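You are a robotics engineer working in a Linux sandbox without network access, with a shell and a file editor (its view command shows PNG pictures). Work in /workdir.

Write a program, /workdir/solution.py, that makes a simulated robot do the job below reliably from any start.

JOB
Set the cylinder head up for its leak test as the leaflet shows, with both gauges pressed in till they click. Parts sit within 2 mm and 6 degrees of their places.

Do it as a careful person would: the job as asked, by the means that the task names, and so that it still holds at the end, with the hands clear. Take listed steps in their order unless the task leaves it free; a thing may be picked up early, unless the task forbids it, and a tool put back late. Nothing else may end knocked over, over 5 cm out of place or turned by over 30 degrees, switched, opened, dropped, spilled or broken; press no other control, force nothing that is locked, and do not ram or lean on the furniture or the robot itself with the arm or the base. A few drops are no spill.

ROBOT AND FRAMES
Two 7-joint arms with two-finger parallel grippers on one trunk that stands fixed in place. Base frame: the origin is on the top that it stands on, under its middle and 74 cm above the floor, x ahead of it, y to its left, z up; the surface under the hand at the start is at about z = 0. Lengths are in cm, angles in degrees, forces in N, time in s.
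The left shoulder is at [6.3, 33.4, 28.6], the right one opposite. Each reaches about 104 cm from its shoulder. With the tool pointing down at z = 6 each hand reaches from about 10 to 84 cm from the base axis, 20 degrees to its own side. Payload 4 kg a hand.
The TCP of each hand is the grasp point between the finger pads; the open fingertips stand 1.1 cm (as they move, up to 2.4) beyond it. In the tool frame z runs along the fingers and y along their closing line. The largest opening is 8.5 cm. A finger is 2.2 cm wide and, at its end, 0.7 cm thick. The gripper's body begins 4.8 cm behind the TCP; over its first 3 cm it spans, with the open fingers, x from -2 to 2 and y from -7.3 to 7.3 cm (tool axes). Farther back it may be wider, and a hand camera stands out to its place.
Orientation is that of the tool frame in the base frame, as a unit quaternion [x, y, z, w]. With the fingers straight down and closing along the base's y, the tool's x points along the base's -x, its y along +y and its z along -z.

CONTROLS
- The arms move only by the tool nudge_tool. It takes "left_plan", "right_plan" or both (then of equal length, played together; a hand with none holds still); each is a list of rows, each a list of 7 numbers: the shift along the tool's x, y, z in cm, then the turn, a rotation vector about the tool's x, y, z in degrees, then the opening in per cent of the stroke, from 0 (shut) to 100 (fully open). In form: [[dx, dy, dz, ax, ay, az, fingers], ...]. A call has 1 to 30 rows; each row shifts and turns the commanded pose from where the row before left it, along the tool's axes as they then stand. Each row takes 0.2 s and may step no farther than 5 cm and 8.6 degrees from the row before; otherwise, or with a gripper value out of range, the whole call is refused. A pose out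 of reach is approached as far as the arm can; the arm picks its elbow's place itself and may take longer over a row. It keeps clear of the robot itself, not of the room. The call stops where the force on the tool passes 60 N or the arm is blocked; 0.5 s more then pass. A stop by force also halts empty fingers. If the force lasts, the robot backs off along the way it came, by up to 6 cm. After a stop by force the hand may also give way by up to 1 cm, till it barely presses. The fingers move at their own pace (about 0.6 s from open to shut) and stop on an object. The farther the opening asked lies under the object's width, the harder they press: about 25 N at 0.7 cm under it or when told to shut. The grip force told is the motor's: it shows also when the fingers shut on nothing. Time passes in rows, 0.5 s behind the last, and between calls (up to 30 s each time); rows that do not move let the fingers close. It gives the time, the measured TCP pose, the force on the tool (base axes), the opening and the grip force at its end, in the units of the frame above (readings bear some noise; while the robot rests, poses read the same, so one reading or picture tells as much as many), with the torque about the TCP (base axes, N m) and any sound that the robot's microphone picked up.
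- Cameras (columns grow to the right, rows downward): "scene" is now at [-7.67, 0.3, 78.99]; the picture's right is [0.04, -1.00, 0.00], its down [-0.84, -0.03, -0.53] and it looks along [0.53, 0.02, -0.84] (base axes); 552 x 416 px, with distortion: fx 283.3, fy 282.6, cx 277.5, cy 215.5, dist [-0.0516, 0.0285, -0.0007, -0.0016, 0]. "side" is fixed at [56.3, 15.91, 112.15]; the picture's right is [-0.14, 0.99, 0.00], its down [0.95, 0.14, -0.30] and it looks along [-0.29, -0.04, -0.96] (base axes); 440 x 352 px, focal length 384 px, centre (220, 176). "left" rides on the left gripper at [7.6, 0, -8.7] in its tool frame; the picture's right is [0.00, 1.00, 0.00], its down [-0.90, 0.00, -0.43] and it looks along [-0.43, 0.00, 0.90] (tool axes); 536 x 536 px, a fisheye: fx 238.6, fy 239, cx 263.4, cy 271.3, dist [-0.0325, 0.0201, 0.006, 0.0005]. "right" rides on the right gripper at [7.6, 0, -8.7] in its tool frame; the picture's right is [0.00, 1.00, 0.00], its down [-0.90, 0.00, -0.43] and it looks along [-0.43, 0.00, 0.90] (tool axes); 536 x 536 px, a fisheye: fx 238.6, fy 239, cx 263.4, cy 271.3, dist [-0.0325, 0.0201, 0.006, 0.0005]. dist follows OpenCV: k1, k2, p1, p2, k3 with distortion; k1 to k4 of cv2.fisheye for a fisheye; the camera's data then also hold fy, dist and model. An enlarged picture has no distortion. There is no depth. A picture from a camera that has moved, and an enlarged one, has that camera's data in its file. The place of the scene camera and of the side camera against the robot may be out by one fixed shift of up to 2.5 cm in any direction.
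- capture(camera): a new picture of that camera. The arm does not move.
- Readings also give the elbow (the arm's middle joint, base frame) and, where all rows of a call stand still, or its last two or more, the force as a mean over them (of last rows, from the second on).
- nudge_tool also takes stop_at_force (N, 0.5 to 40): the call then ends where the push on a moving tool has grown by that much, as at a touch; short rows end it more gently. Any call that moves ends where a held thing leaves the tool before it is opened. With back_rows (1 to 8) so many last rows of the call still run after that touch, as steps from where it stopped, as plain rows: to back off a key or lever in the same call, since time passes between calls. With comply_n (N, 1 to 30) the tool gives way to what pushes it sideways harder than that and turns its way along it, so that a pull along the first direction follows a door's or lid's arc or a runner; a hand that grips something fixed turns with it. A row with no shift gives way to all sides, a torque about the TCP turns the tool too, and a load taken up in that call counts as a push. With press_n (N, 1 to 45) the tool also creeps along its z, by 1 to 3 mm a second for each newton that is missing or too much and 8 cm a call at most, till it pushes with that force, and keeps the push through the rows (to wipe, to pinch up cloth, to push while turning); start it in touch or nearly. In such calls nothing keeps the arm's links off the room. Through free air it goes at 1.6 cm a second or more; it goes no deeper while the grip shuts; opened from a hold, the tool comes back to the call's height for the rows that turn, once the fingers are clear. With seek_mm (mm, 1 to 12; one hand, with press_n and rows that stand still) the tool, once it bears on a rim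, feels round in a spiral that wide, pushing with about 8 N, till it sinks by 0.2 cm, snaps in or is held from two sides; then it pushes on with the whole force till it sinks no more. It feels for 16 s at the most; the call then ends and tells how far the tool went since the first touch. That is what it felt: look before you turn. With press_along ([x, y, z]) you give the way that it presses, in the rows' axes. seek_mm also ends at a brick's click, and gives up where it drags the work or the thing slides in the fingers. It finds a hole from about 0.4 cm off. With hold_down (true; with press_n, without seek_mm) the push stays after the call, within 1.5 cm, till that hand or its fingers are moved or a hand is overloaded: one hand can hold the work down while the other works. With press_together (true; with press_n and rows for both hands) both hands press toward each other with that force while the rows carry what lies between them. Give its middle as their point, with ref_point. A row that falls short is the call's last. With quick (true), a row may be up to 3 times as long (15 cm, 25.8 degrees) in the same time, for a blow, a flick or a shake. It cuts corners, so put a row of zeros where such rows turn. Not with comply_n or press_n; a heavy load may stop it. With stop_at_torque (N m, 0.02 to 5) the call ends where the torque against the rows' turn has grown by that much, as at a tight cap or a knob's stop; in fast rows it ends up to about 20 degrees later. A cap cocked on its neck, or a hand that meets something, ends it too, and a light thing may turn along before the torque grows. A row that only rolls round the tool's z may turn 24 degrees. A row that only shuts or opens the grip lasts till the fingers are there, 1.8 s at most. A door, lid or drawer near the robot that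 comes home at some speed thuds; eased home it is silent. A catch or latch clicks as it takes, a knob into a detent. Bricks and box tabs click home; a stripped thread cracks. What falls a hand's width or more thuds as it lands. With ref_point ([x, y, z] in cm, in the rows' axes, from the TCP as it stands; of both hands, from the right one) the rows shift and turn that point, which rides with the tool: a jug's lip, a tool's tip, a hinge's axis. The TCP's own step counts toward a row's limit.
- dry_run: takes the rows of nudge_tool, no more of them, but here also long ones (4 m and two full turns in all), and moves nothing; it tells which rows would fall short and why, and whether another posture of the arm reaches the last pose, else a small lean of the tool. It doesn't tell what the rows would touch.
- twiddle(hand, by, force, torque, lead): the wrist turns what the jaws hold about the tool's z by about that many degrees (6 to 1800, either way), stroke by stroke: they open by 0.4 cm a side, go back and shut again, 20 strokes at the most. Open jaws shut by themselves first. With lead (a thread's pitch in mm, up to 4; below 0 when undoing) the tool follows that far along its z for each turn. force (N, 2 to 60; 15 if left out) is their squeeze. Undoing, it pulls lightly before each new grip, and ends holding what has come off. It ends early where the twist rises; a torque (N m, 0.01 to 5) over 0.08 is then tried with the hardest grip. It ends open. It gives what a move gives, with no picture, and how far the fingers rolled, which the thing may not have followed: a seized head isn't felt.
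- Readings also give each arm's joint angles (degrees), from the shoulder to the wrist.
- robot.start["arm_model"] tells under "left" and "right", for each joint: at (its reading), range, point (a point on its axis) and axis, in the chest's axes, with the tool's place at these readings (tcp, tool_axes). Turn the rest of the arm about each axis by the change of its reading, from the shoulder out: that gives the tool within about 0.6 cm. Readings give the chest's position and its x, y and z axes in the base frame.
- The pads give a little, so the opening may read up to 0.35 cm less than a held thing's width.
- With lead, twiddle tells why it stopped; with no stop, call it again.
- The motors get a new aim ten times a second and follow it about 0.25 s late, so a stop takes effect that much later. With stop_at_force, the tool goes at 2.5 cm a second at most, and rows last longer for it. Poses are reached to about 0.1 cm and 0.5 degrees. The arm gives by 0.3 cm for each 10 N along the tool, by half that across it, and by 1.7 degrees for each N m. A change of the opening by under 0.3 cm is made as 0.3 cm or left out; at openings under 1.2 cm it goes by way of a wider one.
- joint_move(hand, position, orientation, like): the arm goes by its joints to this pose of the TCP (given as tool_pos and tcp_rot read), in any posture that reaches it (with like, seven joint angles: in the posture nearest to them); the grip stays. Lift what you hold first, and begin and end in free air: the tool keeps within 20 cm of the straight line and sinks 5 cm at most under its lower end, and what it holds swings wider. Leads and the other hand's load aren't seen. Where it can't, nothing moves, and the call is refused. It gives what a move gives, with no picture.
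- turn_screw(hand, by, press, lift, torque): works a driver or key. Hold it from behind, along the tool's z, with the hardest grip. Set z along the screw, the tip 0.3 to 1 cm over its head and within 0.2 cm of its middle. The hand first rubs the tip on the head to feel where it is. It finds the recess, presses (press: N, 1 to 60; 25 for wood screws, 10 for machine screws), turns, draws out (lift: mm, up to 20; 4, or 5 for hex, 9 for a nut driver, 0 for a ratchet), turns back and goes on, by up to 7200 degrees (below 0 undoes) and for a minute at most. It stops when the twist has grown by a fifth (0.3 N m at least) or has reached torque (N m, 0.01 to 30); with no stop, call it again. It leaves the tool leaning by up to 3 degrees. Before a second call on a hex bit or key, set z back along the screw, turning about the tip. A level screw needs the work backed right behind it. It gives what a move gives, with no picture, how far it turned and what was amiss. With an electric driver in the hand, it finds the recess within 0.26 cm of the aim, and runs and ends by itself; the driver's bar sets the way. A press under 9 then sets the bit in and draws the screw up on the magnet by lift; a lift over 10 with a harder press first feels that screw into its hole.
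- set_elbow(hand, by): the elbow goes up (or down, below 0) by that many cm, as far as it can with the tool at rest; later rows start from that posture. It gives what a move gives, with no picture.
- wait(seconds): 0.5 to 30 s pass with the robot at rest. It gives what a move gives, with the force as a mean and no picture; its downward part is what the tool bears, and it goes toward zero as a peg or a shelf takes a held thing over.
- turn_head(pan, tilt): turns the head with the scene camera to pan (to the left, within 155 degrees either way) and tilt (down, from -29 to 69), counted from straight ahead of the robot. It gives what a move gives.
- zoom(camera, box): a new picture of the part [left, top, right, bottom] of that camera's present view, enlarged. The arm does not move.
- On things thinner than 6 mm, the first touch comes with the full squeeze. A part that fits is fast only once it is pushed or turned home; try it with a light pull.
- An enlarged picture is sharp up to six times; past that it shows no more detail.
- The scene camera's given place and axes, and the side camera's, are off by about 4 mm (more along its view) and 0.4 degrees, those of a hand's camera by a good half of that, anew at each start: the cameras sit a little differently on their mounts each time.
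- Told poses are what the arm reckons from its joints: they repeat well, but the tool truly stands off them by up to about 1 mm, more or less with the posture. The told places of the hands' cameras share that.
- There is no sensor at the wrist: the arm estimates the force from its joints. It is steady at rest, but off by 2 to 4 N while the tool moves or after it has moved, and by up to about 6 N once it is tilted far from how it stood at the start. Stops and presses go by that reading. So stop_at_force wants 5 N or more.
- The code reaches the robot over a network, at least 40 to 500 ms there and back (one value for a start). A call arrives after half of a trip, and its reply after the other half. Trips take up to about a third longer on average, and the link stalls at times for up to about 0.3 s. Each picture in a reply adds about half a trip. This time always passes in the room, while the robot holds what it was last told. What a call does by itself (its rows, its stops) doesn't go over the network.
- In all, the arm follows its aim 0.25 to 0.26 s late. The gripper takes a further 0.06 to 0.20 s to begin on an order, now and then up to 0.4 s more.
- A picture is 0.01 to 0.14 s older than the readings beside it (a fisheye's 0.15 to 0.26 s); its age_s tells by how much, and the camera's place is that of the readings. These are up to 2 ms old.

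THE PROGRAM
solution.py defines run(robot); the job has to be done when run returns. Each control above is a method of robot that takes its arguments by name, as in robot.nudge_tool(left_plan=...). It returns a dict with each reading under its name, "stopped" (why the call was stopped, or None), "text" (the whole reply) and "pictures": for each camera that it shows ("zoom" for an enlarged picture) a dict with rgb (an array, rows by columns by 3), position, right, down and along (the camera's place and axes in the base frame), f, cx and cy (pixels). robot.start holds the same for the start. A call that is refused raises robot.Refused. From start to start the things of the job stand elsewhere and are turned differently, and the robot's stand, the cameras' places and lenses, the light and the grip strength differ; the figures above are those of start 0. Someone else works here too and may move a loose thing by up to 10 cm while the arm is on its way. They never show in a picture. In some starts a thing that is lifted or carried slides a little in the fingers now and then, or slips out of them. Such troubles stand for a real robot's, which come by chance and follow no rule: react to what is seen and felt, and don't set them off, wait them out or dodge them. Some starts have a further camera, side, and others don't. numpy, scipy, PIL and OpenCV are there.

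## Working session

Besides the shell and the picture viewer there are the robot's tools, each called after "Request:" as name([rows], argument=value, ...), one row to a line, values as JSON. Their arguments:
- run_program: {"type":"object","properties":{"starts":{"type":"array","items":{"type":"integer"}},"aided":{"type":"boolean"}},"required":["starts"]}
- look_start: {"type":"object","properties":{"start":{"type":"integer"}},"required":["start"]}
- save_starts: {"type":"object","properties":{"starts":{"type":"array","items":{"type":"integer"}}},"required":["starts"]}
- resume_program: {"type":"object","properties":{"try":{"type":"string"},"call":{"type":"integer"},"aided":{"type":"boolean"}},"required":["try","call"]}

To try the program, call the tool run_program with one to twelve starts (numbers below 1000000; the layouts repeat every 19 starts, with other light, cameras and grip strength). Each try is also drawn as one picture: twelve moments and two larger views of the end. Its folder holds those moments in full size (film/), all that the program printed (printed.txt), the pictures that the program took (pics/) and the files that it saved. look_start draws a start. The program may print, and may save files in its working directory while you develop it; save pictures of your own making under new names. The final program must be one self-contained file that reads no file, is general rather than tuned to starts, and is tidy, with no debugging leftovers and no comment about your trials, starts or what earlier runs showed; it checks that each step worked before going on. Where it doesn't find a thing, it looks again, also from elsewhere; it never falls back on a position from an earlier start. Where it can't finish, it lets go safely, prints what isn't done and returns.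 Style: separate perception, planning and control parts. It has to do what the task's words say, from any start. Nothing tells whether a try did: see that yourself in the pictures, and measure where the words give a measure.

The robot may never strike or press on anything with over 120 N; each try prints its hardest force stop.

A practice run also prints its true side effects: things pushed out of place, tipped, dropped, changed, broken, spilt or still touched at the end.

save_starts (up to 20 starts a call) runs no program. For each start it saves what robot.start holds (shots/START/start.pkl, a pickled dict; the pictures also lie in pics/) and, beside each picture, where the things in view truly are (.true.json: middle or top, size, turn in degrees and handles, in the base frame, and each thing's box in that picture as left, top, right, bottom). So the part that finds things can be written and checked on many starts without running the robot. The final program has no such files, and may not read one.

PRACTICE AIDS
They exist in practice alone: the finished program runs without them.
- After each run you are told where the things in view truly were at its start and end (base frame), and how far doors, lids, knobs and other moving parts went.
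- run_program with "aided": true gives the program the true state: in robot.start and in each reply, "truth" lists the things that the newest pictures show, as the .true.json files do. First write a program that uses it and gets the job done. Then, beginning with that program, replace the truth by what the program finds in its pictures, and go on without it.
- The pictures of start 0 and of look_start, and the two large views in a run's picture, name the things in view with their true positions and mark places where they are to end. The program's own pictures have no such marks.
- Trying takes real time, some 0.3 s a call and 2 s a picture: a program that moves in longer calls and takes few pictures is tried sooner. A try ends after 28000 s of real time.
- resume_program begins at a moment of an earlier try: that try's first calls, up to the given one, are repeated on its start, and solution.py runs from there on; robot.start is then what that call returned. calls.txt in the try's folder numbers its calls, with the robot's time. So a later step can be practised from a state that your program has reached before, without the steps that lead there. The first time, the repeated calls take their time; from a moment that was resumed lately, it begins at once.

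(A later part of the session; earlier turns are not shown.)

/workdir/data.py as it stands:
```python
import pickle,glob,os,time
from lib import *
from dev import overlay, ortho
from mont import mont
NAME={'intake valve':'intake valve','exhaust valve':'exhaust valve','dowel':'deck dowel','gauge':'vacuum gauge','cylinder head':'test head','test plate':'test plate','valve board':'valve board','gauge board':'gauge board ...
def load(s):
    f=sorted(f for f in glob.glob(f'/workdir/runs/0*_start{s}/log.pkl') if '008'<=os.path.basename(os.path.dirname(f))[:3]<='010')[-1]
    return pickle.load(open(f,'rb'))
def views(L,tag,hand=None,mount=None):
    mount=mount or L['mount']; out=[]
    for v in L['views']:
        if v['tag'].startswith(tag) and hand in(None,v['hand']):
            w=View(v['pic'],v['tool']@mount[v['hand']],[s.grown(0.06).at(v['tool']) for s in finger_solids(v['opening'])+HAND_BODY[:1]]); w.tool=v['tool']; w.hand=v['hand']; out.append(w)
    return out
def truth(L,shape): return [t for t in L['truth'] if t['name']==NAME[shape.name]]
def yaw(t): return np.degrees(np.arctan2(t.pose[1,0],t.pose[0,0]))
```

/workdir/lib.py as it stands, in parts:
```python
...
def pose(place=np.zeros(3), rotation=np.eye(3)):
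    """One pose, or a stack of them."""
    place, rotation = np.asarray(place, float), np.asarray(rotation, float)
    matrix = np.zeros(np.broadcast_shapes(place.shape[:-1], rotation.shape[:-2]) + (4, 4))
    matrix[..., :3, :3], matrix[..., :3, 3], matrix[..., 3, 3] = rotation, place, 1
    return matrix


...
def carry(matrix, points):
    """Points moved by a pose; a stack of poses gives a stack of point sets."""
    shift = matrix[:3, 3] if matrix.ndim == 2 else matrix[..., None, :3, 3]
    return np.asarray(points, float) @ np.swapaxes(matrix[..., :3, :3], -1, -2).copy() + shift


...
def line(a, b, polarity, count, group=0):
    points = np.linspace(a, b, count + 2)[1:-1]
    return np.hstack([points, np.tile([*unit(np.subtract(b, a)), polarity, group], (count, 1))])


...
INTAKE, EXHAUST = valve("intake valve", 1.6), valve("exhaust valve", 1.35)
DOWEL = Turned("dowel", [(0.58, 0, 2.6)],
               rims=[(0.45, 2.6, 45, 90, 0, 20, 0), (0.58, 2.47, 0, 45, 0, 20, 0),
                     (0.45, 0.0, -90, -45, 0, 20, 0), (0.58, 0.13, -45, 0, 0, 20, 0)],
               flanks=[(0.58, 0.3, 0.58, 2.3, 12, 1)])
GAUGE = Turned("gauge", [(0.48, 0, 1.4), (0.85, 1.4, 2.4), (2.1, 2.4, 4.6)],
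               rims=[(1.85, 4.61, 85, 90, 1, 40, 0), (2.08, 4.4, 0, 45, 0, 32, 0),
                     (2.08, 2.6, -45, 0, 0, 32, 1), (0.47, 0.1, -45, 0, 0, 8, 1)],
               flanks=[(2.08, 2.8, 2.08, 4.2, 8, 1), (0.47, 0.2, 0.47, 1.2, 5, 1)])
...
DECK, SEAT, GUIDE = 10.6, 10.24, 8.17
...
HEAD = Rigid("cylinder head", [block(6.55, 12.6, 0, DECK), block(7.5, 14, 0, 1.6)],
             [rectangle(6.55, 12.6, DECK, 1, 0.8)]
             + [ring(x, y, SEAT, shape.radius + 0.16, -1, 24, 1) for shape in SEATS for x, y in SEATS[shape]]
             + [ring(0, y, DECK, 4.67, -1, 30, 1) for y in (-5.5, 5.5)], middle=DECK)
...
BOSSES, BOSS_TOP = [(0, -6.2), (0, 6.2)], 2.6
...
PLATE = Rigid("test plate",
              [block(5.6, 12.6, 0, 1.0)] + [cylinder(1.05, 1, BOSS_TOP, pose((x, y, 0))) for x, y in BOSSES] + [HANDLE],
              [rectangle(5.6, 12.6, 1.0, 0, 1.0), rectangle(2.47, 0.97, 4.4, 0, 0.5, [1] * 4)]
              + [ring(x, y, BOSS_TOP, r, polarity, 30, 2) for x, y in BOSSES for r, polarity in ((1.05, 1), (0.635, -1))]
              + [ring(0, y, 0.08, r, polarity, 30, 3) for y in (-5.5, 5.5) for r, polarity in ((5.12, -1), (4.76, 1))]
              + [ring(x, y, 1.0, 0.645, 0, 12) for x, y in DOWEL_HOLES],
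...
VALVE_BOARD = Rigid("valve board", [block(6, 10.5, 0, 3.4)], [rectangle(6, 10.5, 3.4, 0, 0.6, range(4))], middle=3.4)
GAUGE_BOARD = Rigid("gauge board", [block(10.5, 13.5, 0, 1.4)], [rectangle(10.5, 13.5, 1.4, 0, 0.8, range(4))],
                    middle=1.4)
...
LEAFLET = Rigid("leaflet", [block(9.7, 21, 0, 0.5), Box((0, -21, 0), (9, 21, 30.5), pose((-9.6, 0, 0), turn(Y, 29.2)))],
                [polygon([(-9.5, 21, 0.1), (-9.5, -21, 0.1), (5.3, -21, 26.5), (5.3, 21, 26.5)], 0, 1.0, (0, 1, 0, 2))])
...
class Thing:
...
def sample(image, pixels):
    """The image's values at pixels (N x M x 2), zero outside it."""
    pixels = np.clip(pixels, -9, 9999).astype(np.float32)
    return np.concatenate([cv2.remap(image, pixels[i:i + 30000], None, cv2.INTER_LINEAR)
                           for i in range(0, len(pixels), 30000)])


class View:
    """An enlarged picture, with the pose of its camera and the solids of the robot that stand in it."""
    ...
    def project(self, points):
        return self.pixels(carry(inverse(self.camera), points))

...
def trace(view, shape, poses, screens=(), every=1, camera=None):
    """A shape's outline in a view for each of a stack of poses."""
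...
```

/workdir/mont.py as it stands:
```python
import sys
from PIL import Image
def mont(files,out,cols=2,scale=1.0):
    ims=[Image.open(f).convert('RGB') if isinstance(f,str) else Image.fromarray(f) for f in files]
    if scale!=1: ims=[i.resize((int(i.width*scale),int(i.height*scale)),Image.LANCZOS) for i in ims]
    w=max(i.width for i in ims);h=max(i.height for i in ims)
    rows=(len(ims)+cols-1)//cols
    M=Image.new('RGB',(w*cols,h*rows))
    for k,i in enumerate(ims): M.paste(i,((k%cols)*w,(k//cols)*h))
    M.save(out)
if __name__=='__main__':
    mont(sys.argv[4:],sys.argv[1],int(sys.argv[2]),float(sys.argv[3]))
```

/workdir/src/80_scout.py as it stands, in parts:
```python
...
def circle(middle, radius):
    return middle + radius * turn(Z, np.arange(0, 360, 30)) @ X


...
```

```bash
cd /workdir && cat > tr.sh <<'E'
#!/bin/bash
# condensed trace: tr.sh dir [from_time to_time] [all]
awk -v a=${2:-0} -v b=${3:-99999} '$1+0>=a && $1+0<=b' runs/$1/trace.txt | { if [ -z "$4" ]; then grep -vE '^ *[0-9.]+ +(nudge|joint) .*(rows|dq) [0-9]+ *$' | grep -vE 'FILL|CONFIRM|TAKE'; else cat; fi; } | sed -E 's/ +/ /g; s/\[ /[/g; s/ \]/]/g; s/ valve//' | cut -c1-${W:-200}
E
chmod +x tr.sh; ./tr.sh 015_start7 | grep -E 'in_hand|in_place|TROUBLE|picks|snap|PRESS' | cut -c1-150 | head -80; tail -1 runs/015_start7/trace.txt; grep -E 'FINISH' runs/015_start*/trace.txt
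```

```text
 193.8 picks intake [34.42 29.24 4.81] 0 18 w3.2 pitch -0 op 4.8 cost 1.5 z[-0.01 0. -1.] lift [0. 0. 6.] t3.4
 242.6 in_hand v 18l 0.86 tip [34.45 29.14 6.49] d [0.04 0.02 0.01] turn 0.2 lean 0.3 | reg t0.0
 250.9 in_hand v 19l 20r 0.73 tip [29.54 -7.6 13.58] d [0.04 -0.15 0.02] turn 0.9 lean 0.7 | reg 0.88 [0.01 0.02 0.] 0.59 [0.1 0.18 0.03] t2.8
 258.1 in_hand v 21l 22r 0.71 tip [29.57 -7.58 11.33] d [0.02 -0.03 -0.01] turn 0.3 lean 0.5 | reg 0.86 [-0.01 0.04 0.] 0.63 [0.1 0.18 0.03] t3.1
 272.9 in_hand v 23l 24r 0.70 tip [30.77 -7.73 2.44] d [1.25 -0.21 -0.47] turn 5.9 lean 5.8 | reg 0.87 [0.02 0.09 -0.] 0.32 [0.08 0.05 0.] t1.2
 282.0 in_hand v 25l 26r 0.79 tip [29.48 -7.37 11.2] d [-1.22 0.25 0.41] turn 6.2 lean 1.2 | reg 0.86 [-0.01 0.06 0.] 0.52 [0.09 0.17 0.03] t0.4
 288.3 in_hand v 27l 28r 0.82 tip [29.61 -7.55 13.6] d [0.05 -0.04 -0.02] turn 0.5 lean 0.4 | reg 0.88 [0. 0.02 0.] 0.60 [0.09 0.18 0.03] t0.0
 294.0 in_hand v 29l 30r 0.80 tip [29.55 -7.55 11.28] d [-0.02 0.03 0.02] turn 0.2 lean 0.3 | reg 0.89 [0. 0.04 0.] 0.57 [0.1 0.19 0.03] t0.0
 304.4 in_hand v 31l 32r 0.79 tip [29.55 -7.45 2.93] d [0.01 -0. -0.] turn 0.1 lean 0.4 | reg 0.86 [0.02 0.08 -0.] 0.33 [0.08 0.06 0.] t0.0
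 314.6 in_place v 33l 34r intake 0.71 [0. -0. 0.01] lean 0.1 | reg 0.79 [0.03 0.04 0.] 0.60 [0.1 0.19 0.03]
 314.6 picks intake [27.85 24.69 4.81] 1 16 w3.2 pitch -0 op 4.8 cost 1.4 z[-0.02 0.01 -1.] lift [0. 0. 6.] t2.2
 337.5 in_hand v 36l 0.89 tip [28.01 24.58 6.55] d [0.06 -0.15 0.15] turn 0.7 lean 0.7 | reg t0.2
 349.1 in_hand v 37l 38r 0.72 tip [29.53 -3.64 13.63] d [-0. -0.26 0.07] turn 1.4 lean 1.6 | reg 0.88 [-0.03 0.03 -0.] 0.55 [0.09 0.19 0.03] t3.0
 357.8 in_hand v 39l 40r 0.78 tip [29.54 -3.4 11.28] d [-0. -0.03 -0.02] turn 0.1 lean 0.1 | reg 0.84 [-0.01 0.06 -0.] 0.54 [0.09 0.19 0.03] t0.0
 366.8 in_hand v 41l 42r 0.60 tip [29.5 -3.43 2.98] d [0.02 -0. 0.01] turn 0.1 lean 0.1 | reg 0.59 [-0.01 0.1 0.] 0.61 [0.09 0.15 0.02] t3.3
 381.1 in_place v 43l 44r intake 0.82 [-0. 0. 0.02] lean 0.1 | reg 0.95 [0.03 0.05 -0.] 0.51 [0.1 0.19 0.03]
 381.1 picks intake [33.32 18.87 4.81] 1 6 w3.2 pitch -0 op 4.8 cost 1.1 z[-0.02 0. -1.] lift [0. 0. 6.] t1.9
 402.1 in_hand v 46l 0.79 tip [33.4 18.85 6.42] d [0.04 -0.01 0.] turn 0.3 lean 1.0 | reg t0.0
 409.7 in_hand v 47l 48r 0.65 tip [29.59 3.37 13.64] d [0.05 -0.14 0.03] turn 0.9 lean 1.0 | reg 0.90 [-0.03 0.02 -0.] 0.78 [0.13 0.15 0.03] t3.0
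 418.2 in_hand v 49l 50r 0.69 tip [29.58 3.5 11.29] d [0.02 -0.03 0.03] turn 0.3 lean 0.4 | reg 0.85 [-0.01 0.04 -0.] 0.81 [0.12 0.13 0.03] t2.9
 431.4 in_hand v 51l 52r 0.62 tip [29.13 3.38 3.06] d [-0.36 -0.09 0.08] turn 2.0 lean 2.0 | reg 0.60 [-0.01 0.07 0.] 0.73 [0.11 0.14 0.03] t2.7
 445.1 in_place v 53l 54r intake 0.80 [-0. 0. 0.05] lean 0.1 | reg 0.94 [0.04 0.05 -0.] 0.71 [0.11 0.17 0.03]
 445.1 picks intake [29.81 38.37 3.57] 69 18 w3.2 pitch 75 op 4.8 cost 4.3 z[-0.26 -0.05 -0.96] lift [0. 0. 7.] t4.2
 472.7 in_hand v 56l 0.86 tip [30.7 42.26 8.96] d [0.03 -0.01 -0.01] turn 0.2 lean 69.3 | reg t0.0
 485.3 in_hand v 57l 58r 0.76 tip [29.5 7.38 13.57] d [0.08 -0.18 0.08] turn 0.9 lean 0.8 | reg 0.58 [-0.05 -0.07 0.01] 0.74 [0.11 0.12 0.02] t1.0
 491.7 in_hand v 59l 60r 0.70 tip [29.49 7.49 11.31] d [-0.01 -0.07 0.01] turn 0.5 lean 0.7 | reg 0.68 [-0.03 -0.07 0.01] 0.70 [0.11 0.12 0.02] t2.6
 504.6 in_hand v 61l 62r 0.70 tip [29.59 7.68 3.] d [0.04 0.04 -0.04] turn 0.4 lean 0.4 | reg 0.44 [-0.03 -0.05 0.01] 0.79 [0.11 0.13 0.02] t3.0
 521.6 in_place v 63l 64r intake 0.82 [-0. 0. 0.04] lean 0.2 | reg 0.94 [0.04 0.05 0.01] 0.76 [0.12 0.13 0.02]
 521.6 picks exhaust [28.5 29.89 4.81] 1 18 w2.7 pitch -0 op 4.3 cost 1.6 z[0.01 0.02 -1.] lift [0. 0. 6.] t2.4
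 543.9 in_hand v 66l 0.88 tip [28.59 30. 6.43] d [-0. 0.04 0.02] turn 0.1 lean 1.1 | reg t0.0
 554.3 in_hand v 67l 68r 0.75 tip [25.22 -7.5 13.65] d [-0.16 -0.12 0.04] turn 0.8 lean 0.8 | reg 0.49 [-0.03 0.05 0.] 0.50 [0.09 0.15 0.02] t0.0
 559.8 in_hand v 69l 70r 0.86 tip [25.46 -7.56 11.26] d [0.02 0.01 0.02] turn 0.4 lean 0.3 | reg 0.70 [-0.04 0.06 0.] 0.50 [0.09 0.17 0.03] t0.5
 570.9 in_hand v 71l 72r 0.70 tip [25.45 -7.51 2.73] d [-0. -0. -0.] turn 0.0 lean 0.2 | reg 0.42 [-0.03 0.07 0.] 0.35 [0.06 0.07 0.01] t1.2
 583.1 in_place v 73l 74r exhaust 0.77 [-0. 0. -0.01] lean 0.1 | reg 0.67 [-0.03 0.07 0.01] 0.55 [0.09 0.13 0.02]
 583.1 picks exhaust [33.82 24.06 4.81] 2 14 w2.7 pitch -0 op 4.3 cost 1.2 z[-0.03 0. -1.] lift [0. 0. 6.] t2.5
 606.1 in_hand v 76l 0.89 tip [33.96 24.15 6.3] d [0.24 -0.01 -0.14] turn 1.9 lean 0.4 | reg t0.2
 614.5 in_hand v 77l 78r 0.83 tip [25.49 -3.71 13.64] d [0.21 -0.4 0.04] turn 1.7 lean 1.7 | reg 0.88 [-0.07 0.04 0.] 0.61 [0.09 0.15 0.02] t0.4
 619.1 in_hand v 79l 80r 0.84 tip [25.46 -3.43 11.28] d [0.01 -0.03 -0.03] turn 0.2 lean 0.3 | reg 0.91 [-0.08 0.04 0.] 0.57 [0.09 0.15 0.02] t0.0
 628.4 in_hand v 81l 82r 0.75 tip [25.4 -3.39 3.27] d [0. -0.01 -0.] turn 0.0 lean 0.1 | reg 0.83 [-0.08 0.05 0.] 0.38 [0.04 0.06 0.01] t1.3
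 640.7 in_place v 83l 84r exhaust 0.80 [-0. 0. -0.01] lean 0.1 | reg 0.88 [-0.02 0.06 0.] 0.59 [0.1 0.1 0.02]
 640.7 picks exhaust [27.32 19.49 4.81] 2 6 w2.7 pitch -0 op 4.3 cost 1.1 z[-0.02 0.01 -1.] lift [0. 0. 6.] t2.0
 662.5 in_hand v 86l 0.91 tip [27.29 19.67 6.46] d [0.02 -0.01 0.02] turn 0.3 lean 1.5 | reg t0.0
 672.9 in_hand v 87l 88r 0.80 tip [25.64 3.2 13.72] d [0.37 -0.34 0.09] turn 2.3 lean 2.2 | reg 0.94 [-0.02 -0.03 -0.01] 0.76 [0.12 0.12 0.02] t0.6
 679.0 in_hand v 89l 90r 0.81 tip [25.42 3.49 11.24] d [-0.02 0.01 -0.02] turn 0.2 lean 0.4 | reg 0.92 [-0.06 -0.01 -0.] 0.70 [0.12 0.11 0.02] t0.0
 689.4 in_hand v 91l 92r 0.74 tip [25.42 3.44 3.28] d [0.04 -0.06 -0.02] turn 0.5 lean 0.7 | reg 0.83 [-0.06 -0.01 -0.] 0.56 [0.1 0.1 0.01] t2.8
 703.6 in_place v 93l 94r exhaust 0.82 [-0. 0. 0.03] lean 0.1 | reg 0.90 [-0.01 0.05 0.] 0.68 [0.11 0.13 0.02]
 703.6 picks exhaust [34.11 40.62 0.83] 83 18 w2.7 pitch -75 op 4.3 cost 3.6 z[0.08 -0.11 -0.99] lift [0. 0. 6.] t4.3
 730.8 in_hand v 96l 0.82 tip [36.72 37.12 6.22] d [0.06 0.03 0.01] turn 0.4 lean 82.5 | reg t0.0
 741.7 in_hand v 97l 98r 0.71 tip [25.37 7.66 13.57] d [-0.16 0.23 -0.14] turn 1.7 lean 1.7 | reg 0.42 [0.07 -0.07 0.02] 0.64 [0.13 0.07 0.01] t3.1
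 751.6 in_hand v 99l 100r 0.77 tip [25.38 7.71 11.27] d [-0.04 -0.01 -0.04] turn 0.2 lean 0.2 | reg 0.36 [0.07 -0.03 0.01] 0.61 [0.13 0.06 0.] t0.0
 760.5 in_hand v 101l 102r 0.50 tip [25.32 7.59 3.46] d [0. 0.04 0.02] turn 0.3 lean 0.3 | reg 0.01 [-0. -0. -0.] 0.64 [0.11 0.08 0.01] t4.1
 777.8 in_place v 103l 104r exhaust 0.81 [-0. 0. 0.] lean 0.1 | reg 0.93 [-0.01 0.07 0.01] 0.62 [0.11 0.07 0.01]
 825.2 picks dowel [22.71 -24.28 1.71] 0 10 w1.2 pitch -15 op 2.8 cost 2.7 z[-0.25 -0.07 -0.97] lift [0. 0. 4.] t2.6
 867.6 in_hand v 111r 0.82 tip [22.74 -24.3 4.45] d [-0. -0. 0.01] turn 0.0 lean 0.0 | reg t0.0
 876.0 in_hand v 112r 113l 0.68 tip [31.51 -11.35 13.58] d [0.06 -0.02 0.01] turn 0.4 lean 0.1 | reg 0.37 [0.04 0.02 -0.] 0.58 [0.09 -0.01 -0.] t3.3
 884.2 in_hand v 114r 115l 0.62 tip [31.47 -11.45 11.28] d [0. 0. -0.02] turn 0.1 lean 0.1 | reg 0.18 [0.01 0.02 -0.] 0.56 [0.09 -0.02 0.] t2.2
 892.5 in_hand v 116r 117l 0.62 tip [30.79 -11.38 9.31] d [-0.58 0.08 -0.28] turn 4.5 lean 4.6 | reg 0.11 [0. 0. -0.] 0.57 [0.09 -0.03 0.] t2.8
 909.9 in_place v 118r 119l dowel 0.74 [0. -0.02 0.01] lean 0.1 | reg 0.47 [0.05 0.05 0.] 0.64 [0.09 -0.02 0.]
 909.9 picks dowel [22.78 -19.72 1.71] 0 9 w1.2 pitch -15 op 2.8 cost 2.7 z[-0.25 0.07 -0.97] lift [0. 0. 4.] t3.2
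 930.2 in_hand v 121r 0.79 tip [22.75 -19.77 4.44] d [-0. -0. 0.01] turn 0.0 lean 0.3 | reg t0.0
 940.2 in_hand v 122r 123l 0.79 tip [23.44 11.48 13.55] d [-0.02 0.04 -0.02] turn 0.1 lean 0.1 | reg 0.29 [0. 0.02 0.] 0.52 [0.02 0.01 -0.] t0.1
 946.1 in_hand v 124r 125l 0.77 tip [23.51 11.42 11.28] d [0. 0.01 -0.] turn 0.2 lean 0.2 | reg 0.35 [0. 0.01 0.] 0.45 [-0. 0.01 -0.] t0.1
 952.9 in_hand v 126r 127l 0.74 tip [23.53 11.48 11.26] d [0. 0.01 -0.01] turn 0.2 lean 0.2 | reg 0.48 [-0. 0.02 0.] 0.43 [-0.01 0.01 -0.] t3.0
 963.4 in_hand v 128r 129l 0.76 tip [23.65 11.41 11.27] d [0.01 -0.02 0.01] turn 0.3 lean 0.3 | reg 0.34 [0. 0.02 0.] 0.47 [-0.01 0.01 -0.] t0.0
 970.8 in_hand v 130r 131l 0.77 tip [23.77 11.39 11.25] d [0. -0.01 0.01] turn 0.2 lean 0.4 | reg 0.34 [-0. 0.01 0.] 0.46 [-0.01 0.01 -0.] t0.0
 976.9 in_hand v 132r 133l 0.72 tip [23.37 11.32 9.78] d [0.02 -0.08 0.15] turn 1.7 lean 1.9 | reg 0.46 [-0.01 0.01 0.] 0.39 [0.01 0.01 -0.] t1.3
 994.5 in_place v 134r 135l dowel 0.62 [-0.01 -0.02 -0.06] lean 0.1 | reg 0.58 [0.01 0.1 -0.] 0.50 [0.04 0.01 -0.01]
 994.5 picks test plate [41.81 -32.91 2.15] 9 10 w2.0 pitch -0 op 3.6 cost 1.5 z[-0.16 0. -0.99] lift [0. 0. 4.] t0.9
1017.9 in_hand v 137r 0.72 tip [41.58 -32.98 5.4] d [-0.02 0.03 0.23] turn 0.8 lean 10.5 | reg t3.2
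1030.6 in_hand v 138r 139l 0.46 tip [27.52 0.16 15.26] d [0.02 0.01 0.11] turn 0.6 lean 0.6 | reg 0.70 [0.04 0.15 -0.01] 0.40 [0.09 -0.01 0.01] t9.5
1044.3 in_hand v 140r 141l 0.49 tip [27.51 0.03 12.93] d [0.02 0.02 0.03] turn 0.0 lean 0.2 | reg 0.69 [0.06 0.16 -0.] 0.41 [0.1 -0. 0.] t10.1
1060.6 in_hand v 142r 143l 0.47 tip [27.48 -0.05 10.71] d [-0.02 -0.01 0.04] turn 0.1 lean 0.3 | reg 0.55 [0.07 0.14 -0.] 0.38 [0.09 0.01 0.] t4.1
1078.5 in_place v 144r 145l test plate 0.70 [-0.03 0.02 0.17] lean 0.2 | reg 0.79 [0.03 0.14 -0.] 0.39 [0.09 -0. -0.]
1078.5 picks gauge [22.77 -30.84 2.71] 2 18 w4.2 pitch -30 op 5.8 cost 1.8 z[-0.45 0.16 -0.88] lift [0. 0. 4.] t2.9
1105.3 in_hand v 147r 0.75 tip [22.93 -30.84 4.55] d [0.15 -0.01 0.17] turn 0.9 lean 1.1 | reg t0.3
1113.4 in_hand v 148r 149l 0.70 tip [27.48 -6.05 16.29] d [-0.07 0.06 0.08] turn 1.0 lean 1.2 | reg 0.56 [0.09 0.06 -0.01] 0.58 [0.07 -0. -0.01] t3.6
1122.5 in_hand v 150r 151l 0.65 tip [27.42 -6.17 13.84] d [0.03 0.01 0.01] turn 0.3 lean 0.2 | reg 0.61 [0.04 0.08 -0.] 0.66 [0.07 -0.01 -0.] t3.9
1132.8 in_hand v 152r 153l 0.58 tip [27.42 -6.28 12.03] d [0.01 -0. 0.] turn 0.2 lean 0.2 | reg 0.24 [-0. 0.01 0.] 0.54 [0.06 -0.02 -0.] t3.1
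1140.8 nudge r [28.16 -6.65 16.28] F [-2. -1. 30.] op 4.22 rows 15 snap 
1154.2 in_place v 154r 155l gauge 0.83 [-0.01 -0.03 0.05] lean 0.3 | reg 0.55 [0.02 0.06 0.] 0.44 [0.03 0. -0.01]
1369.3     joint r [ 42.82 -51.86  43.07] F [-1.  0. -2.] op 5.11 dq 2   
runs/015_start7/trace.txt:1342.6 FINISH | call 713 real 709
runs/015_start9/trace.txt:1649.8 FINISH | call 973 real 901
```

```bash
cd /workdir && ./tr.sh 015_start7 250 282 all; ./tr.sh 015_start7 946 977 all; python3 - <<'E'
import cv2; from mont import mont
mont([cv2.resize(cv2.imread('runs/015_start7/o%03d.jpg'%n)[...,::-1],(470,470)) for n in (21,22,23,24,124,125)],'tmp/a.png',3,1)
E
```

```text
 250.9 in_hand v 19l 20r 0.73 tip [29.54 -7.6 13.58] d [0.04 -0.15 0.02] turn 0.9 lean 0.7 | reg 0.88 [0.01 0.02 0.] 0.59 [0.1 0.18 0.03] t2.8
 256.7 nudge l [29.51 -7.56 21.36] F [1. -1. -0.] op 3.15 rows 4 
 258.1 in_hand v 21l 22r 0.71 tip [29.57 -7.58 11.33] d [0.02 -0.03 -0.01] turn 0.3 lean 0.5 | reg 0.86 [-0.01 0.04 0.] 0.63 [0.1 0.18 0.03] t3.1
 268.8 nudge l [29.54 -7.57 12.94] F [2. 1. 0.] op 3.15 rows 29 
 272.9 in_hand v 23l 24r 0.70 tip [30.77 -7.73 2.44] d [1.25 -0.21 -0.47] turn 5.9 lean 5.8 | reg 0.87 [0.02 0.09 -0.] 0.32 [0.08 0.05 0.] t1.2
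 279.3 nudge l [29.5 -7.47 21.29] F [1. -0. -0.] op 3.15 rows 9 
 282.0 in_hand v 25l 26r 0.79 tip [29.48 -7.37 11.2] d [-1.22 0.25 0.41] turn 6.2 lean 1.2 | reg 0.86 [-0.01 0.06 0.] 0.52 [0.09 0.17 0.03] t0.4
 946.1 in_hand v 124r 125l 0.77 tip [23.51 11.42 11.28] d [0. 0.01 -0.] turn 0.2 lean 0.2 | reg 0.35 [0. 0.01 0.] 0.45 [-0. 0.01 -0.] t0.1
 950.4 nudge r [23.55 11.31 14.27] F [-0. -2. 1.] op 1.18 rows 13 stopped in row 11 (right hand): the force on the tool changed by as much as was asked; the commanded pose now 
 951.6 nudge r [23.68 11.34 15.2] F [0. 0. -2.] op 1.18 rows 1 
 952.9 in_hand v 126r 127l 0.74 tip [23.53 11.48 11.26] d [0. 0.01 -0.01] turn 0.2 lean 0.2 | reg 0.48 [-0. 0.02 0.] 0.43 [-0.01 0.01 -0.] t3.0
 959.5 nudge r [23.54 11.31 14.26] F [-2. 1. 1.] op 1.18 rows 13 stopped in row 11 (right hand): the force on the tool changed by as much as was asked; the commanded pose now 
 960.7 nudge r [23.78 11.28 15.25] F [-0. 1. -3.] op 1.18 rows 1 
 963.4 in_hand v 128r 129l 0.76 tip [23.65 11.41 11.27] d [0.01 -0.02 0.01] turn 0.3 lean 0.3 | reg 0.34 [0. 0.02 0.] 0.47 [-0.01 0.01 -0.] t0.0
 967.0 nudge r [23.96 11.3 14.48] F [-1. 0. 2.] op 1.18 rows 13 stopped in row 9 (right hand): the force on the tool changed by as much as was asked; the commanded pose now l 
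 968.2 nudge r [23.88 11.28 15.24] F [-1. 0. -1.] op 1.18 rows 1 
 970.8 in_hand v 130r 131l 0.77 tip [23.77 11.39 11.25] d [0. -0.01 0.01] turn 0.2 lean 0.4 | reg 0.34 [-0. 0.01 0.] 0.46 [-0.01 0.01 -0.] t0.0
 975.5 nudge r [23.46 11.25 13.6] F [2. 0. 3.] op 1.18 rows 14 
 976.9 in_hand v 132r 133l 0.72 tip [23.37 11.32 9.78] d [0.02 -0.08 0.15] turn 1.7 lean 1.9 | reg 0.46 [-0.01 0.01 0.] 0.39 [0.01 0.01 -0.] t1.3
```

View /workdir/tmp/a.png

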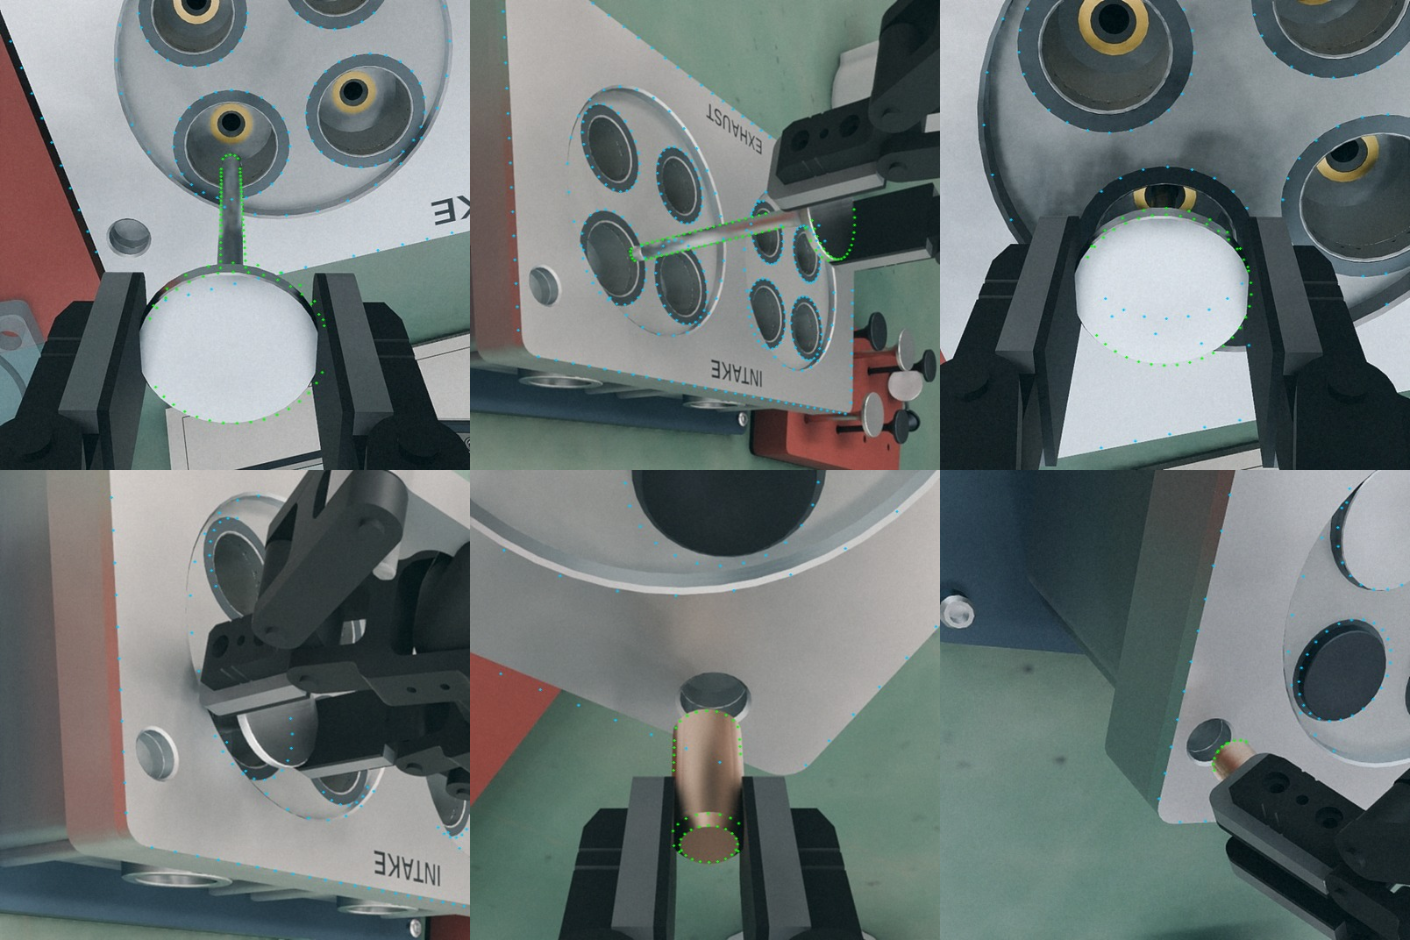

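```bash
cd /workdir && ./tr.sh 015_start7 1155 1345 | cut -c1-170| head -20; ./tr.sh 015_start9 | grep -E -B3 'TROUBLE' | cut -c1-170 | head -24; python3 - <<'E'
import cv2; from mont import mont
mont([cv2.resize(cv2.imread('runs/015_start7/o%03d.jpg'%n)[...,::-1],(470,470)) for n in (140,141,144,145,150,151)],'tmp/a.png',3,1)
E
```

```text
1167.1 spot v 156r gauge 0.91 [22.99 -44.55 2.31] d [-0.12 0.14 0.01] 0.1
1177.7 in_hand v 157r 0.82 tip [23.01 -44.64 4.02] d [-0.01 0. 0.04] turn 0.3 lean 0.5 | reg t0.1
1177.7 INSERT gauge | call 602 real 634
1187.2 in_hand v 158r 159l 0.82 tip [27.5 6.32 16.2] d [0.02 -0. 0.05] turn 0.3 lean 0.4 | reg 0.69 [0.01 0.16 -0.] 0.44 [0.02 -0.02 -0.] t0.0
1192.8 in_hand v 160r 161l 0.75 tip [27.48 6.24 13.97] d [0.01 -0. 0.01] turn 0.1 lean 0.3 | reg 0.58 [-0. 0.15 0.] 0.47 [0.02 -0.04 0.] t0.0
1197.8 nudge r [27.98 6.14 17.15] F [-1. -1. 4.] op 4.14 rows 14 stopped in row 14 (right hand): the force on the tool changed by as much as was asked; the commanded pose
1199.1 !! TROUBLE the test plate is not where it was
1202.2 PUT_DOWN | call 618 real 649
1215.3 SURVEY right [47.67 -38.79 0.] 13 | call 623 real 654
1245.4 SURVEY right [27.49 0.03 10.58] 16 | call 643 real 663
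1282.4 picks gauge [47.69 -38.75 2.3] 0 6 w4.2 pitch -0 op 5.8 cost 1.1 z[0. -0. -1.] lift [0. 0. 4.] t2.1
1294.4 spot v 162r 163l 164r 165r 166r 167r 168r 169r 170r 171r 172r 173r 174r gauge 0.93 [47.75 -38.8 2.3] d [0.06 -0.05 0.] 0.1
1306.2 in_hand v 175r 0.89 tip [47.72 -38.74 4.] d [-0.01 0.01 0.] turn 0.3 lean 0.4 | reg 0.23 [0.01 0.03 0.] 0.35 [0.03 -0.03 0.] t0.0
1306.2 INSERT gauge | call 689 real 689
1312.9 in_hand v 176r 177l 0.79 tip [27.42 6.37 16.17] d [-0.05 -0.02 -0.] turn 0.4 lean 0.4 | reg 0.81 [-0.03 0.12 -0.] 0.48 [0.03 -0.04 0.] t0.0
1318.5 in_hand v 178r 179l 0.78 tip [27.45 6.1 13.88] d [-0.02 0. -0.01] turn 0.4 lean 0.4 | reg 0.49 [-0.02 0.02 0.] 0.47 [0.03 -0.04 0.] t0.0
1324.7 in_hand v 180r 181l 0.90 tip [27.5 6.21 11.96] d [-0.01 -0.01 0.] turn 0.2 lean 0.2 | reg 0.55 [-0.02 0.03 0.] 0.33 [0.04 -0.04 0.] t0.0
1329.5 nudge r [27.67 6.24 16.77] F [-3. -8. 29.] op 4.14 rows 14 snap 
1342.6 in_place v 182r 183l gauge 0.91 [-0.01 -0.03 0.01] lean 0.2 | reg 0.57 [0. 0.1 0.] 0.39 [0.05 -0.04 -0.]
1342.6 FINISH | call 713 real 709
 835.6 in_hand v 118l 119r 0.73 tip [25.63 7.55 13.53] d [-0.02 0.15 -0.01] turn 0.8 lean 1.0 | reg 0.55 [0.06 -0.01 0.01] 0.48 [-0. 0.08 0.03] t4.1
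 843.7 in_hand v 120l 121r 0.72 tip [25.56 7.55 11.31] d [-0.01 0.01 0.] turn 0.1 lean 0.2 | reg 0.50 [0.05 -0.02 -0.] 0.49 [-0.02 0.07 0.02] t4.2
 857.6 in_hand v 122l 123r 0.33 tip [25.49 7.56 3.51] d [0.01 0.02 -0.03] turn 0.1 lean 0.4 | reg 0.06 [-0. 0. 0.] 0.54 [-0.03 0.05 0.02] t3.5
 857.6 !! TROUBLE the exhaust does not show in the hand
--
 941.0 in_hand v 131l 132r 0.68 tip [25.68 7.35 13.53] d [-0.07 -0.01 -0.01] turn 0.3 lean 0.2 | reg 0.54 [0.06 -0.01 -0.] 0.49 [-0. 0.09 0.03] t5.0
 951.5 in_hand v 133l 134r 0.72 tip [25.43 7.61 11.28] d [-0.02 0.01 0.02] turn 0.3 lean 0.4 | reg 0.49 [0.07 -0.02 -0.] 0.50 [-0.02 0.07 0.02] t3.7
 962.7 in_hand v 135l 136r 0.38 tip [25.48 7.58 3.56] d [0. 0.03 0.] turn 0.2 lean 0.6 | reg 0.00 [0. 0. -0.] 0.52 [-0.04 0.05 0.02] t4.3
 962.7 !! TROUBLE the exhaust does not show in the hand
--
1056.6 in_hand v 146l 147r 0.79 tip [25.53 7.52 11.28] d [-0.03 -0.01 0.01] turn 0.7 lean 0.6 | reg 0.47 [0.08 -0.01 -0.] 0.49 [-0.02 0.07 0.02] t1.9
1061.5 in_hand v 148l 149r 0.77 tip [25.51 7.58 11.33] d [0.02 -0.01 0.04] turn 0.2 lean 0.2 | reg 0.50 [0.06 -0.04 0.01] 0.51 [-0.02 0.08 0.03] t0.0
1069.3 in_hand v 150l 151r 0.37 tip [25.47 7.51 3.41] d [-0. 0. -0.05] turn 0.2 lean 0.2 | reg 0.06 [0. -0. -0.] 0.52 [-0.04 0.05 0.02] t4.0
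1069.3 !! TROUBLE the exhaust does not show in the hand
--
1151.7 in_hand v 159l 160r 0.67 tip [25.55 7.47 13.59] d [-0.15 0.05 0.04] turn 0.8 lean 0.9 | reg 0.56 [0.05 -0.03 0.01] 0.47 [-0. 0.08 0.02] t4.4
1160.3 in_hand v 161l 162r 0.74 tip [25.45 7.56 11.35] d [-0.02 0.03 0.01] turn 0.2 lean 0.4 | reg 0.51 [0.06 -0.04 0.01] 0.50 [-0.02 0.08 0.02] t4.0
1172.1 in_hand v 163l 164r 0.39 tip [25.46 7.55 3.42] d [0.01 0.01 -0.03] turn 0.1 lean 0.3 | reg 0.05 [0. -0. -0.] 0.53 [-0.04 0.05 0.02] t2.8
1172.1 !! TROUBLE the exhaust does not show in the hand
```

View /workdir/tmp/a.png

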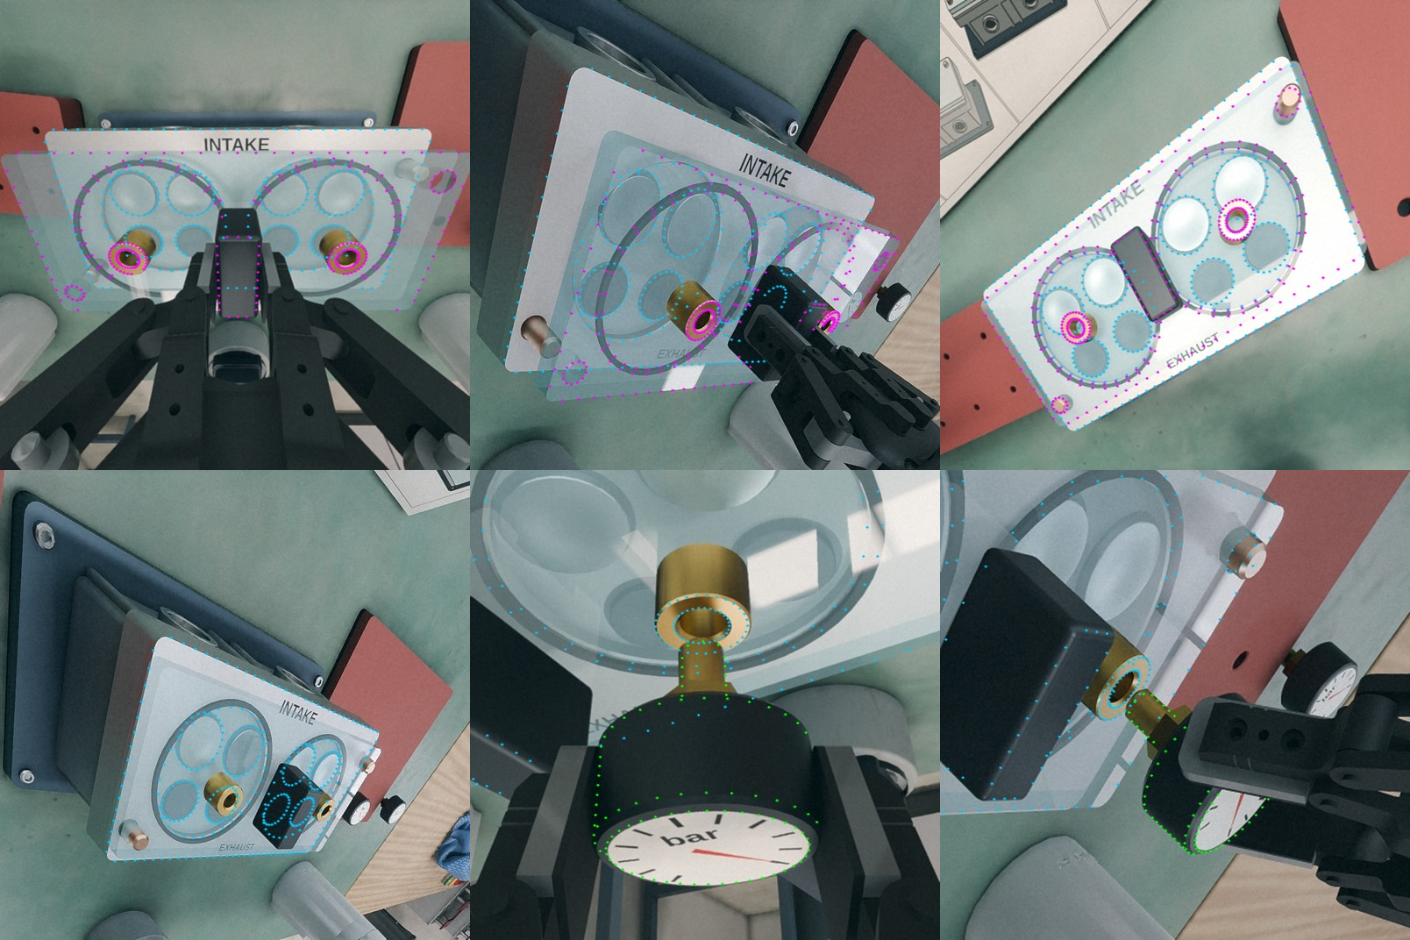

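```bash
cd /workdir && cat > rv.py <<'E'
from data import *
SH={s.name:s for s in(HEAD,LEAFLET,VALVE_BOARD,GAUGE_BOARD,INTAKE,EXHAUST,DOWEL,GAUGE,PLATE)}
np.set_printoptions(precision=2,suppress=True,linewidth=200)
def sol(L): return [{'Box':Box,'Cylinder':Cylinder}[t](a,b,w) for t,a,b,w in L]
def getview(d,n,camera=None,robot=None):
    D=pickle.load(open(f'/workdir/runs/{d}/v{n:03d}.pkl','rb')); v=View(D['pic'],D['camera'] if camera is None else camera,sol(D['robot'] if robot is None else robot)); v.tool=D['tool']; v.opening=D['opening']; v.hand=D['hand']; return v
def rec(d,kind,n):
    R=pickle.load(open(f'/workdir/runs/{d}/{kind}{n:03d}.pkl','rb'))
    R['views']=[getview(d,*(x if isinstance(x,tuple) else (x,))) for x in R['views']]
    if 'shape' in R: R['shape']=SH[R['shape']]
    if 'things' in R: R['things']=[Thing(SH[k],P) for k,P in R['things']]
    if 'screens' in R: R['screens']=sol(R['screens'])
    return R
def state(d,last=-1):
    D=pickle.load(open(sorted(glob.glob(f'/workdir/runs/{d}/c[0-9]*.pkl'))[last],'rb')); D['things']=[Thing(SH[k],P) for k,P in D['things']]; return D
def rect(v,P,x,y,z,half,k=60):
    g=np.arange(-half,half,1/k)+.5/k; U,V=np.meshgrid(g,g); im=sample(v.rgb,v.project(carry(P,np.stack([x+U,y-V,z+0*U],-1).reshape(-1,3))).reshape(len(g),len(g),2)).astype(np.uint8).copy()
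    def px(a,b): return (int(round(((a-x)+half)*k*16)),int(round((half-(b-y))*k*16)))
    return im,px
def show(v,things,size=470):
    im=v.picture['rgb'].copy(); s=size/max(im.shape); im=cv2.resize(im,None,fx=s,fy=s)
    for t in things:
        _,px,_,_,_,vis=trace(v,t.shape,t.pose[None],list(v.robot))
        for u in px[vis]: cv2.circle(im,tuple(np.round(((u+.5)*s-.5)*16).astype(int)),14,(0,255,0) if isinstance(t.shape,Turned) else (255,0,255),-1,cv2.LINE_AA,4)
    return im
E
python3 - <<'E'
from rv import *
d='015_start7'; S=state(d); head=S['things'][0]; ims=[]
def add(v,P,x,y,z,half,rings=(),lines=()):
    im,px=rect(v,P,x,y,z,half,int(175/half))
    k=int(175/half)
    for r in rings:
        for a in range(0,360,30): cv2.circle(im,px(x+r*np.cos(np.radians(a)),y+r*np.sin(np.radians(a))),14,(255,0,0),-1,cv2.LINE_AA,4)
    for a,b in lines: cv2.line(im,px(*a),px(*b),(255,0,0),1,cv2.LINE_AA,4)
    ims.append(im)
for n,i,k in((19,0,'h'),(19,1,'h'),(33,0,'p'),(93,0,'p')):
    v=rec(d,k,n)['views'][i]; s=1 if n<60 else -1
    add(v,head.pose,4*s,-11.4*s,DECK,3,(0.6,),[((-9,-12.6*s),(9,-12.6*s)),((6.55*s,-20),(6.55*s,20))])
v=rec(d,'p',33)['views'][0]
add(v,head.pose,-2.05,-7.55,GUIDE,1.2,(0.3,0.45,0.7)); add(v,head.pose,-2.05,-7.55,SEAT,2,(1.05,1.51,)); add(v,head.pose,2.05,-3.45,SEAT,2,(1.3,1.76,))
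v=rec(d,'h',150)['views'][0]; plate=[t for t in S['things'] if t.shape is PLATE][0]
add(v,plate.pose,0,-6.2,BOSS_TOP,1.5,(0.635,1.05))
mont(ims,'tmp/a.png',4,1)
E
```

```text
(no output)
```

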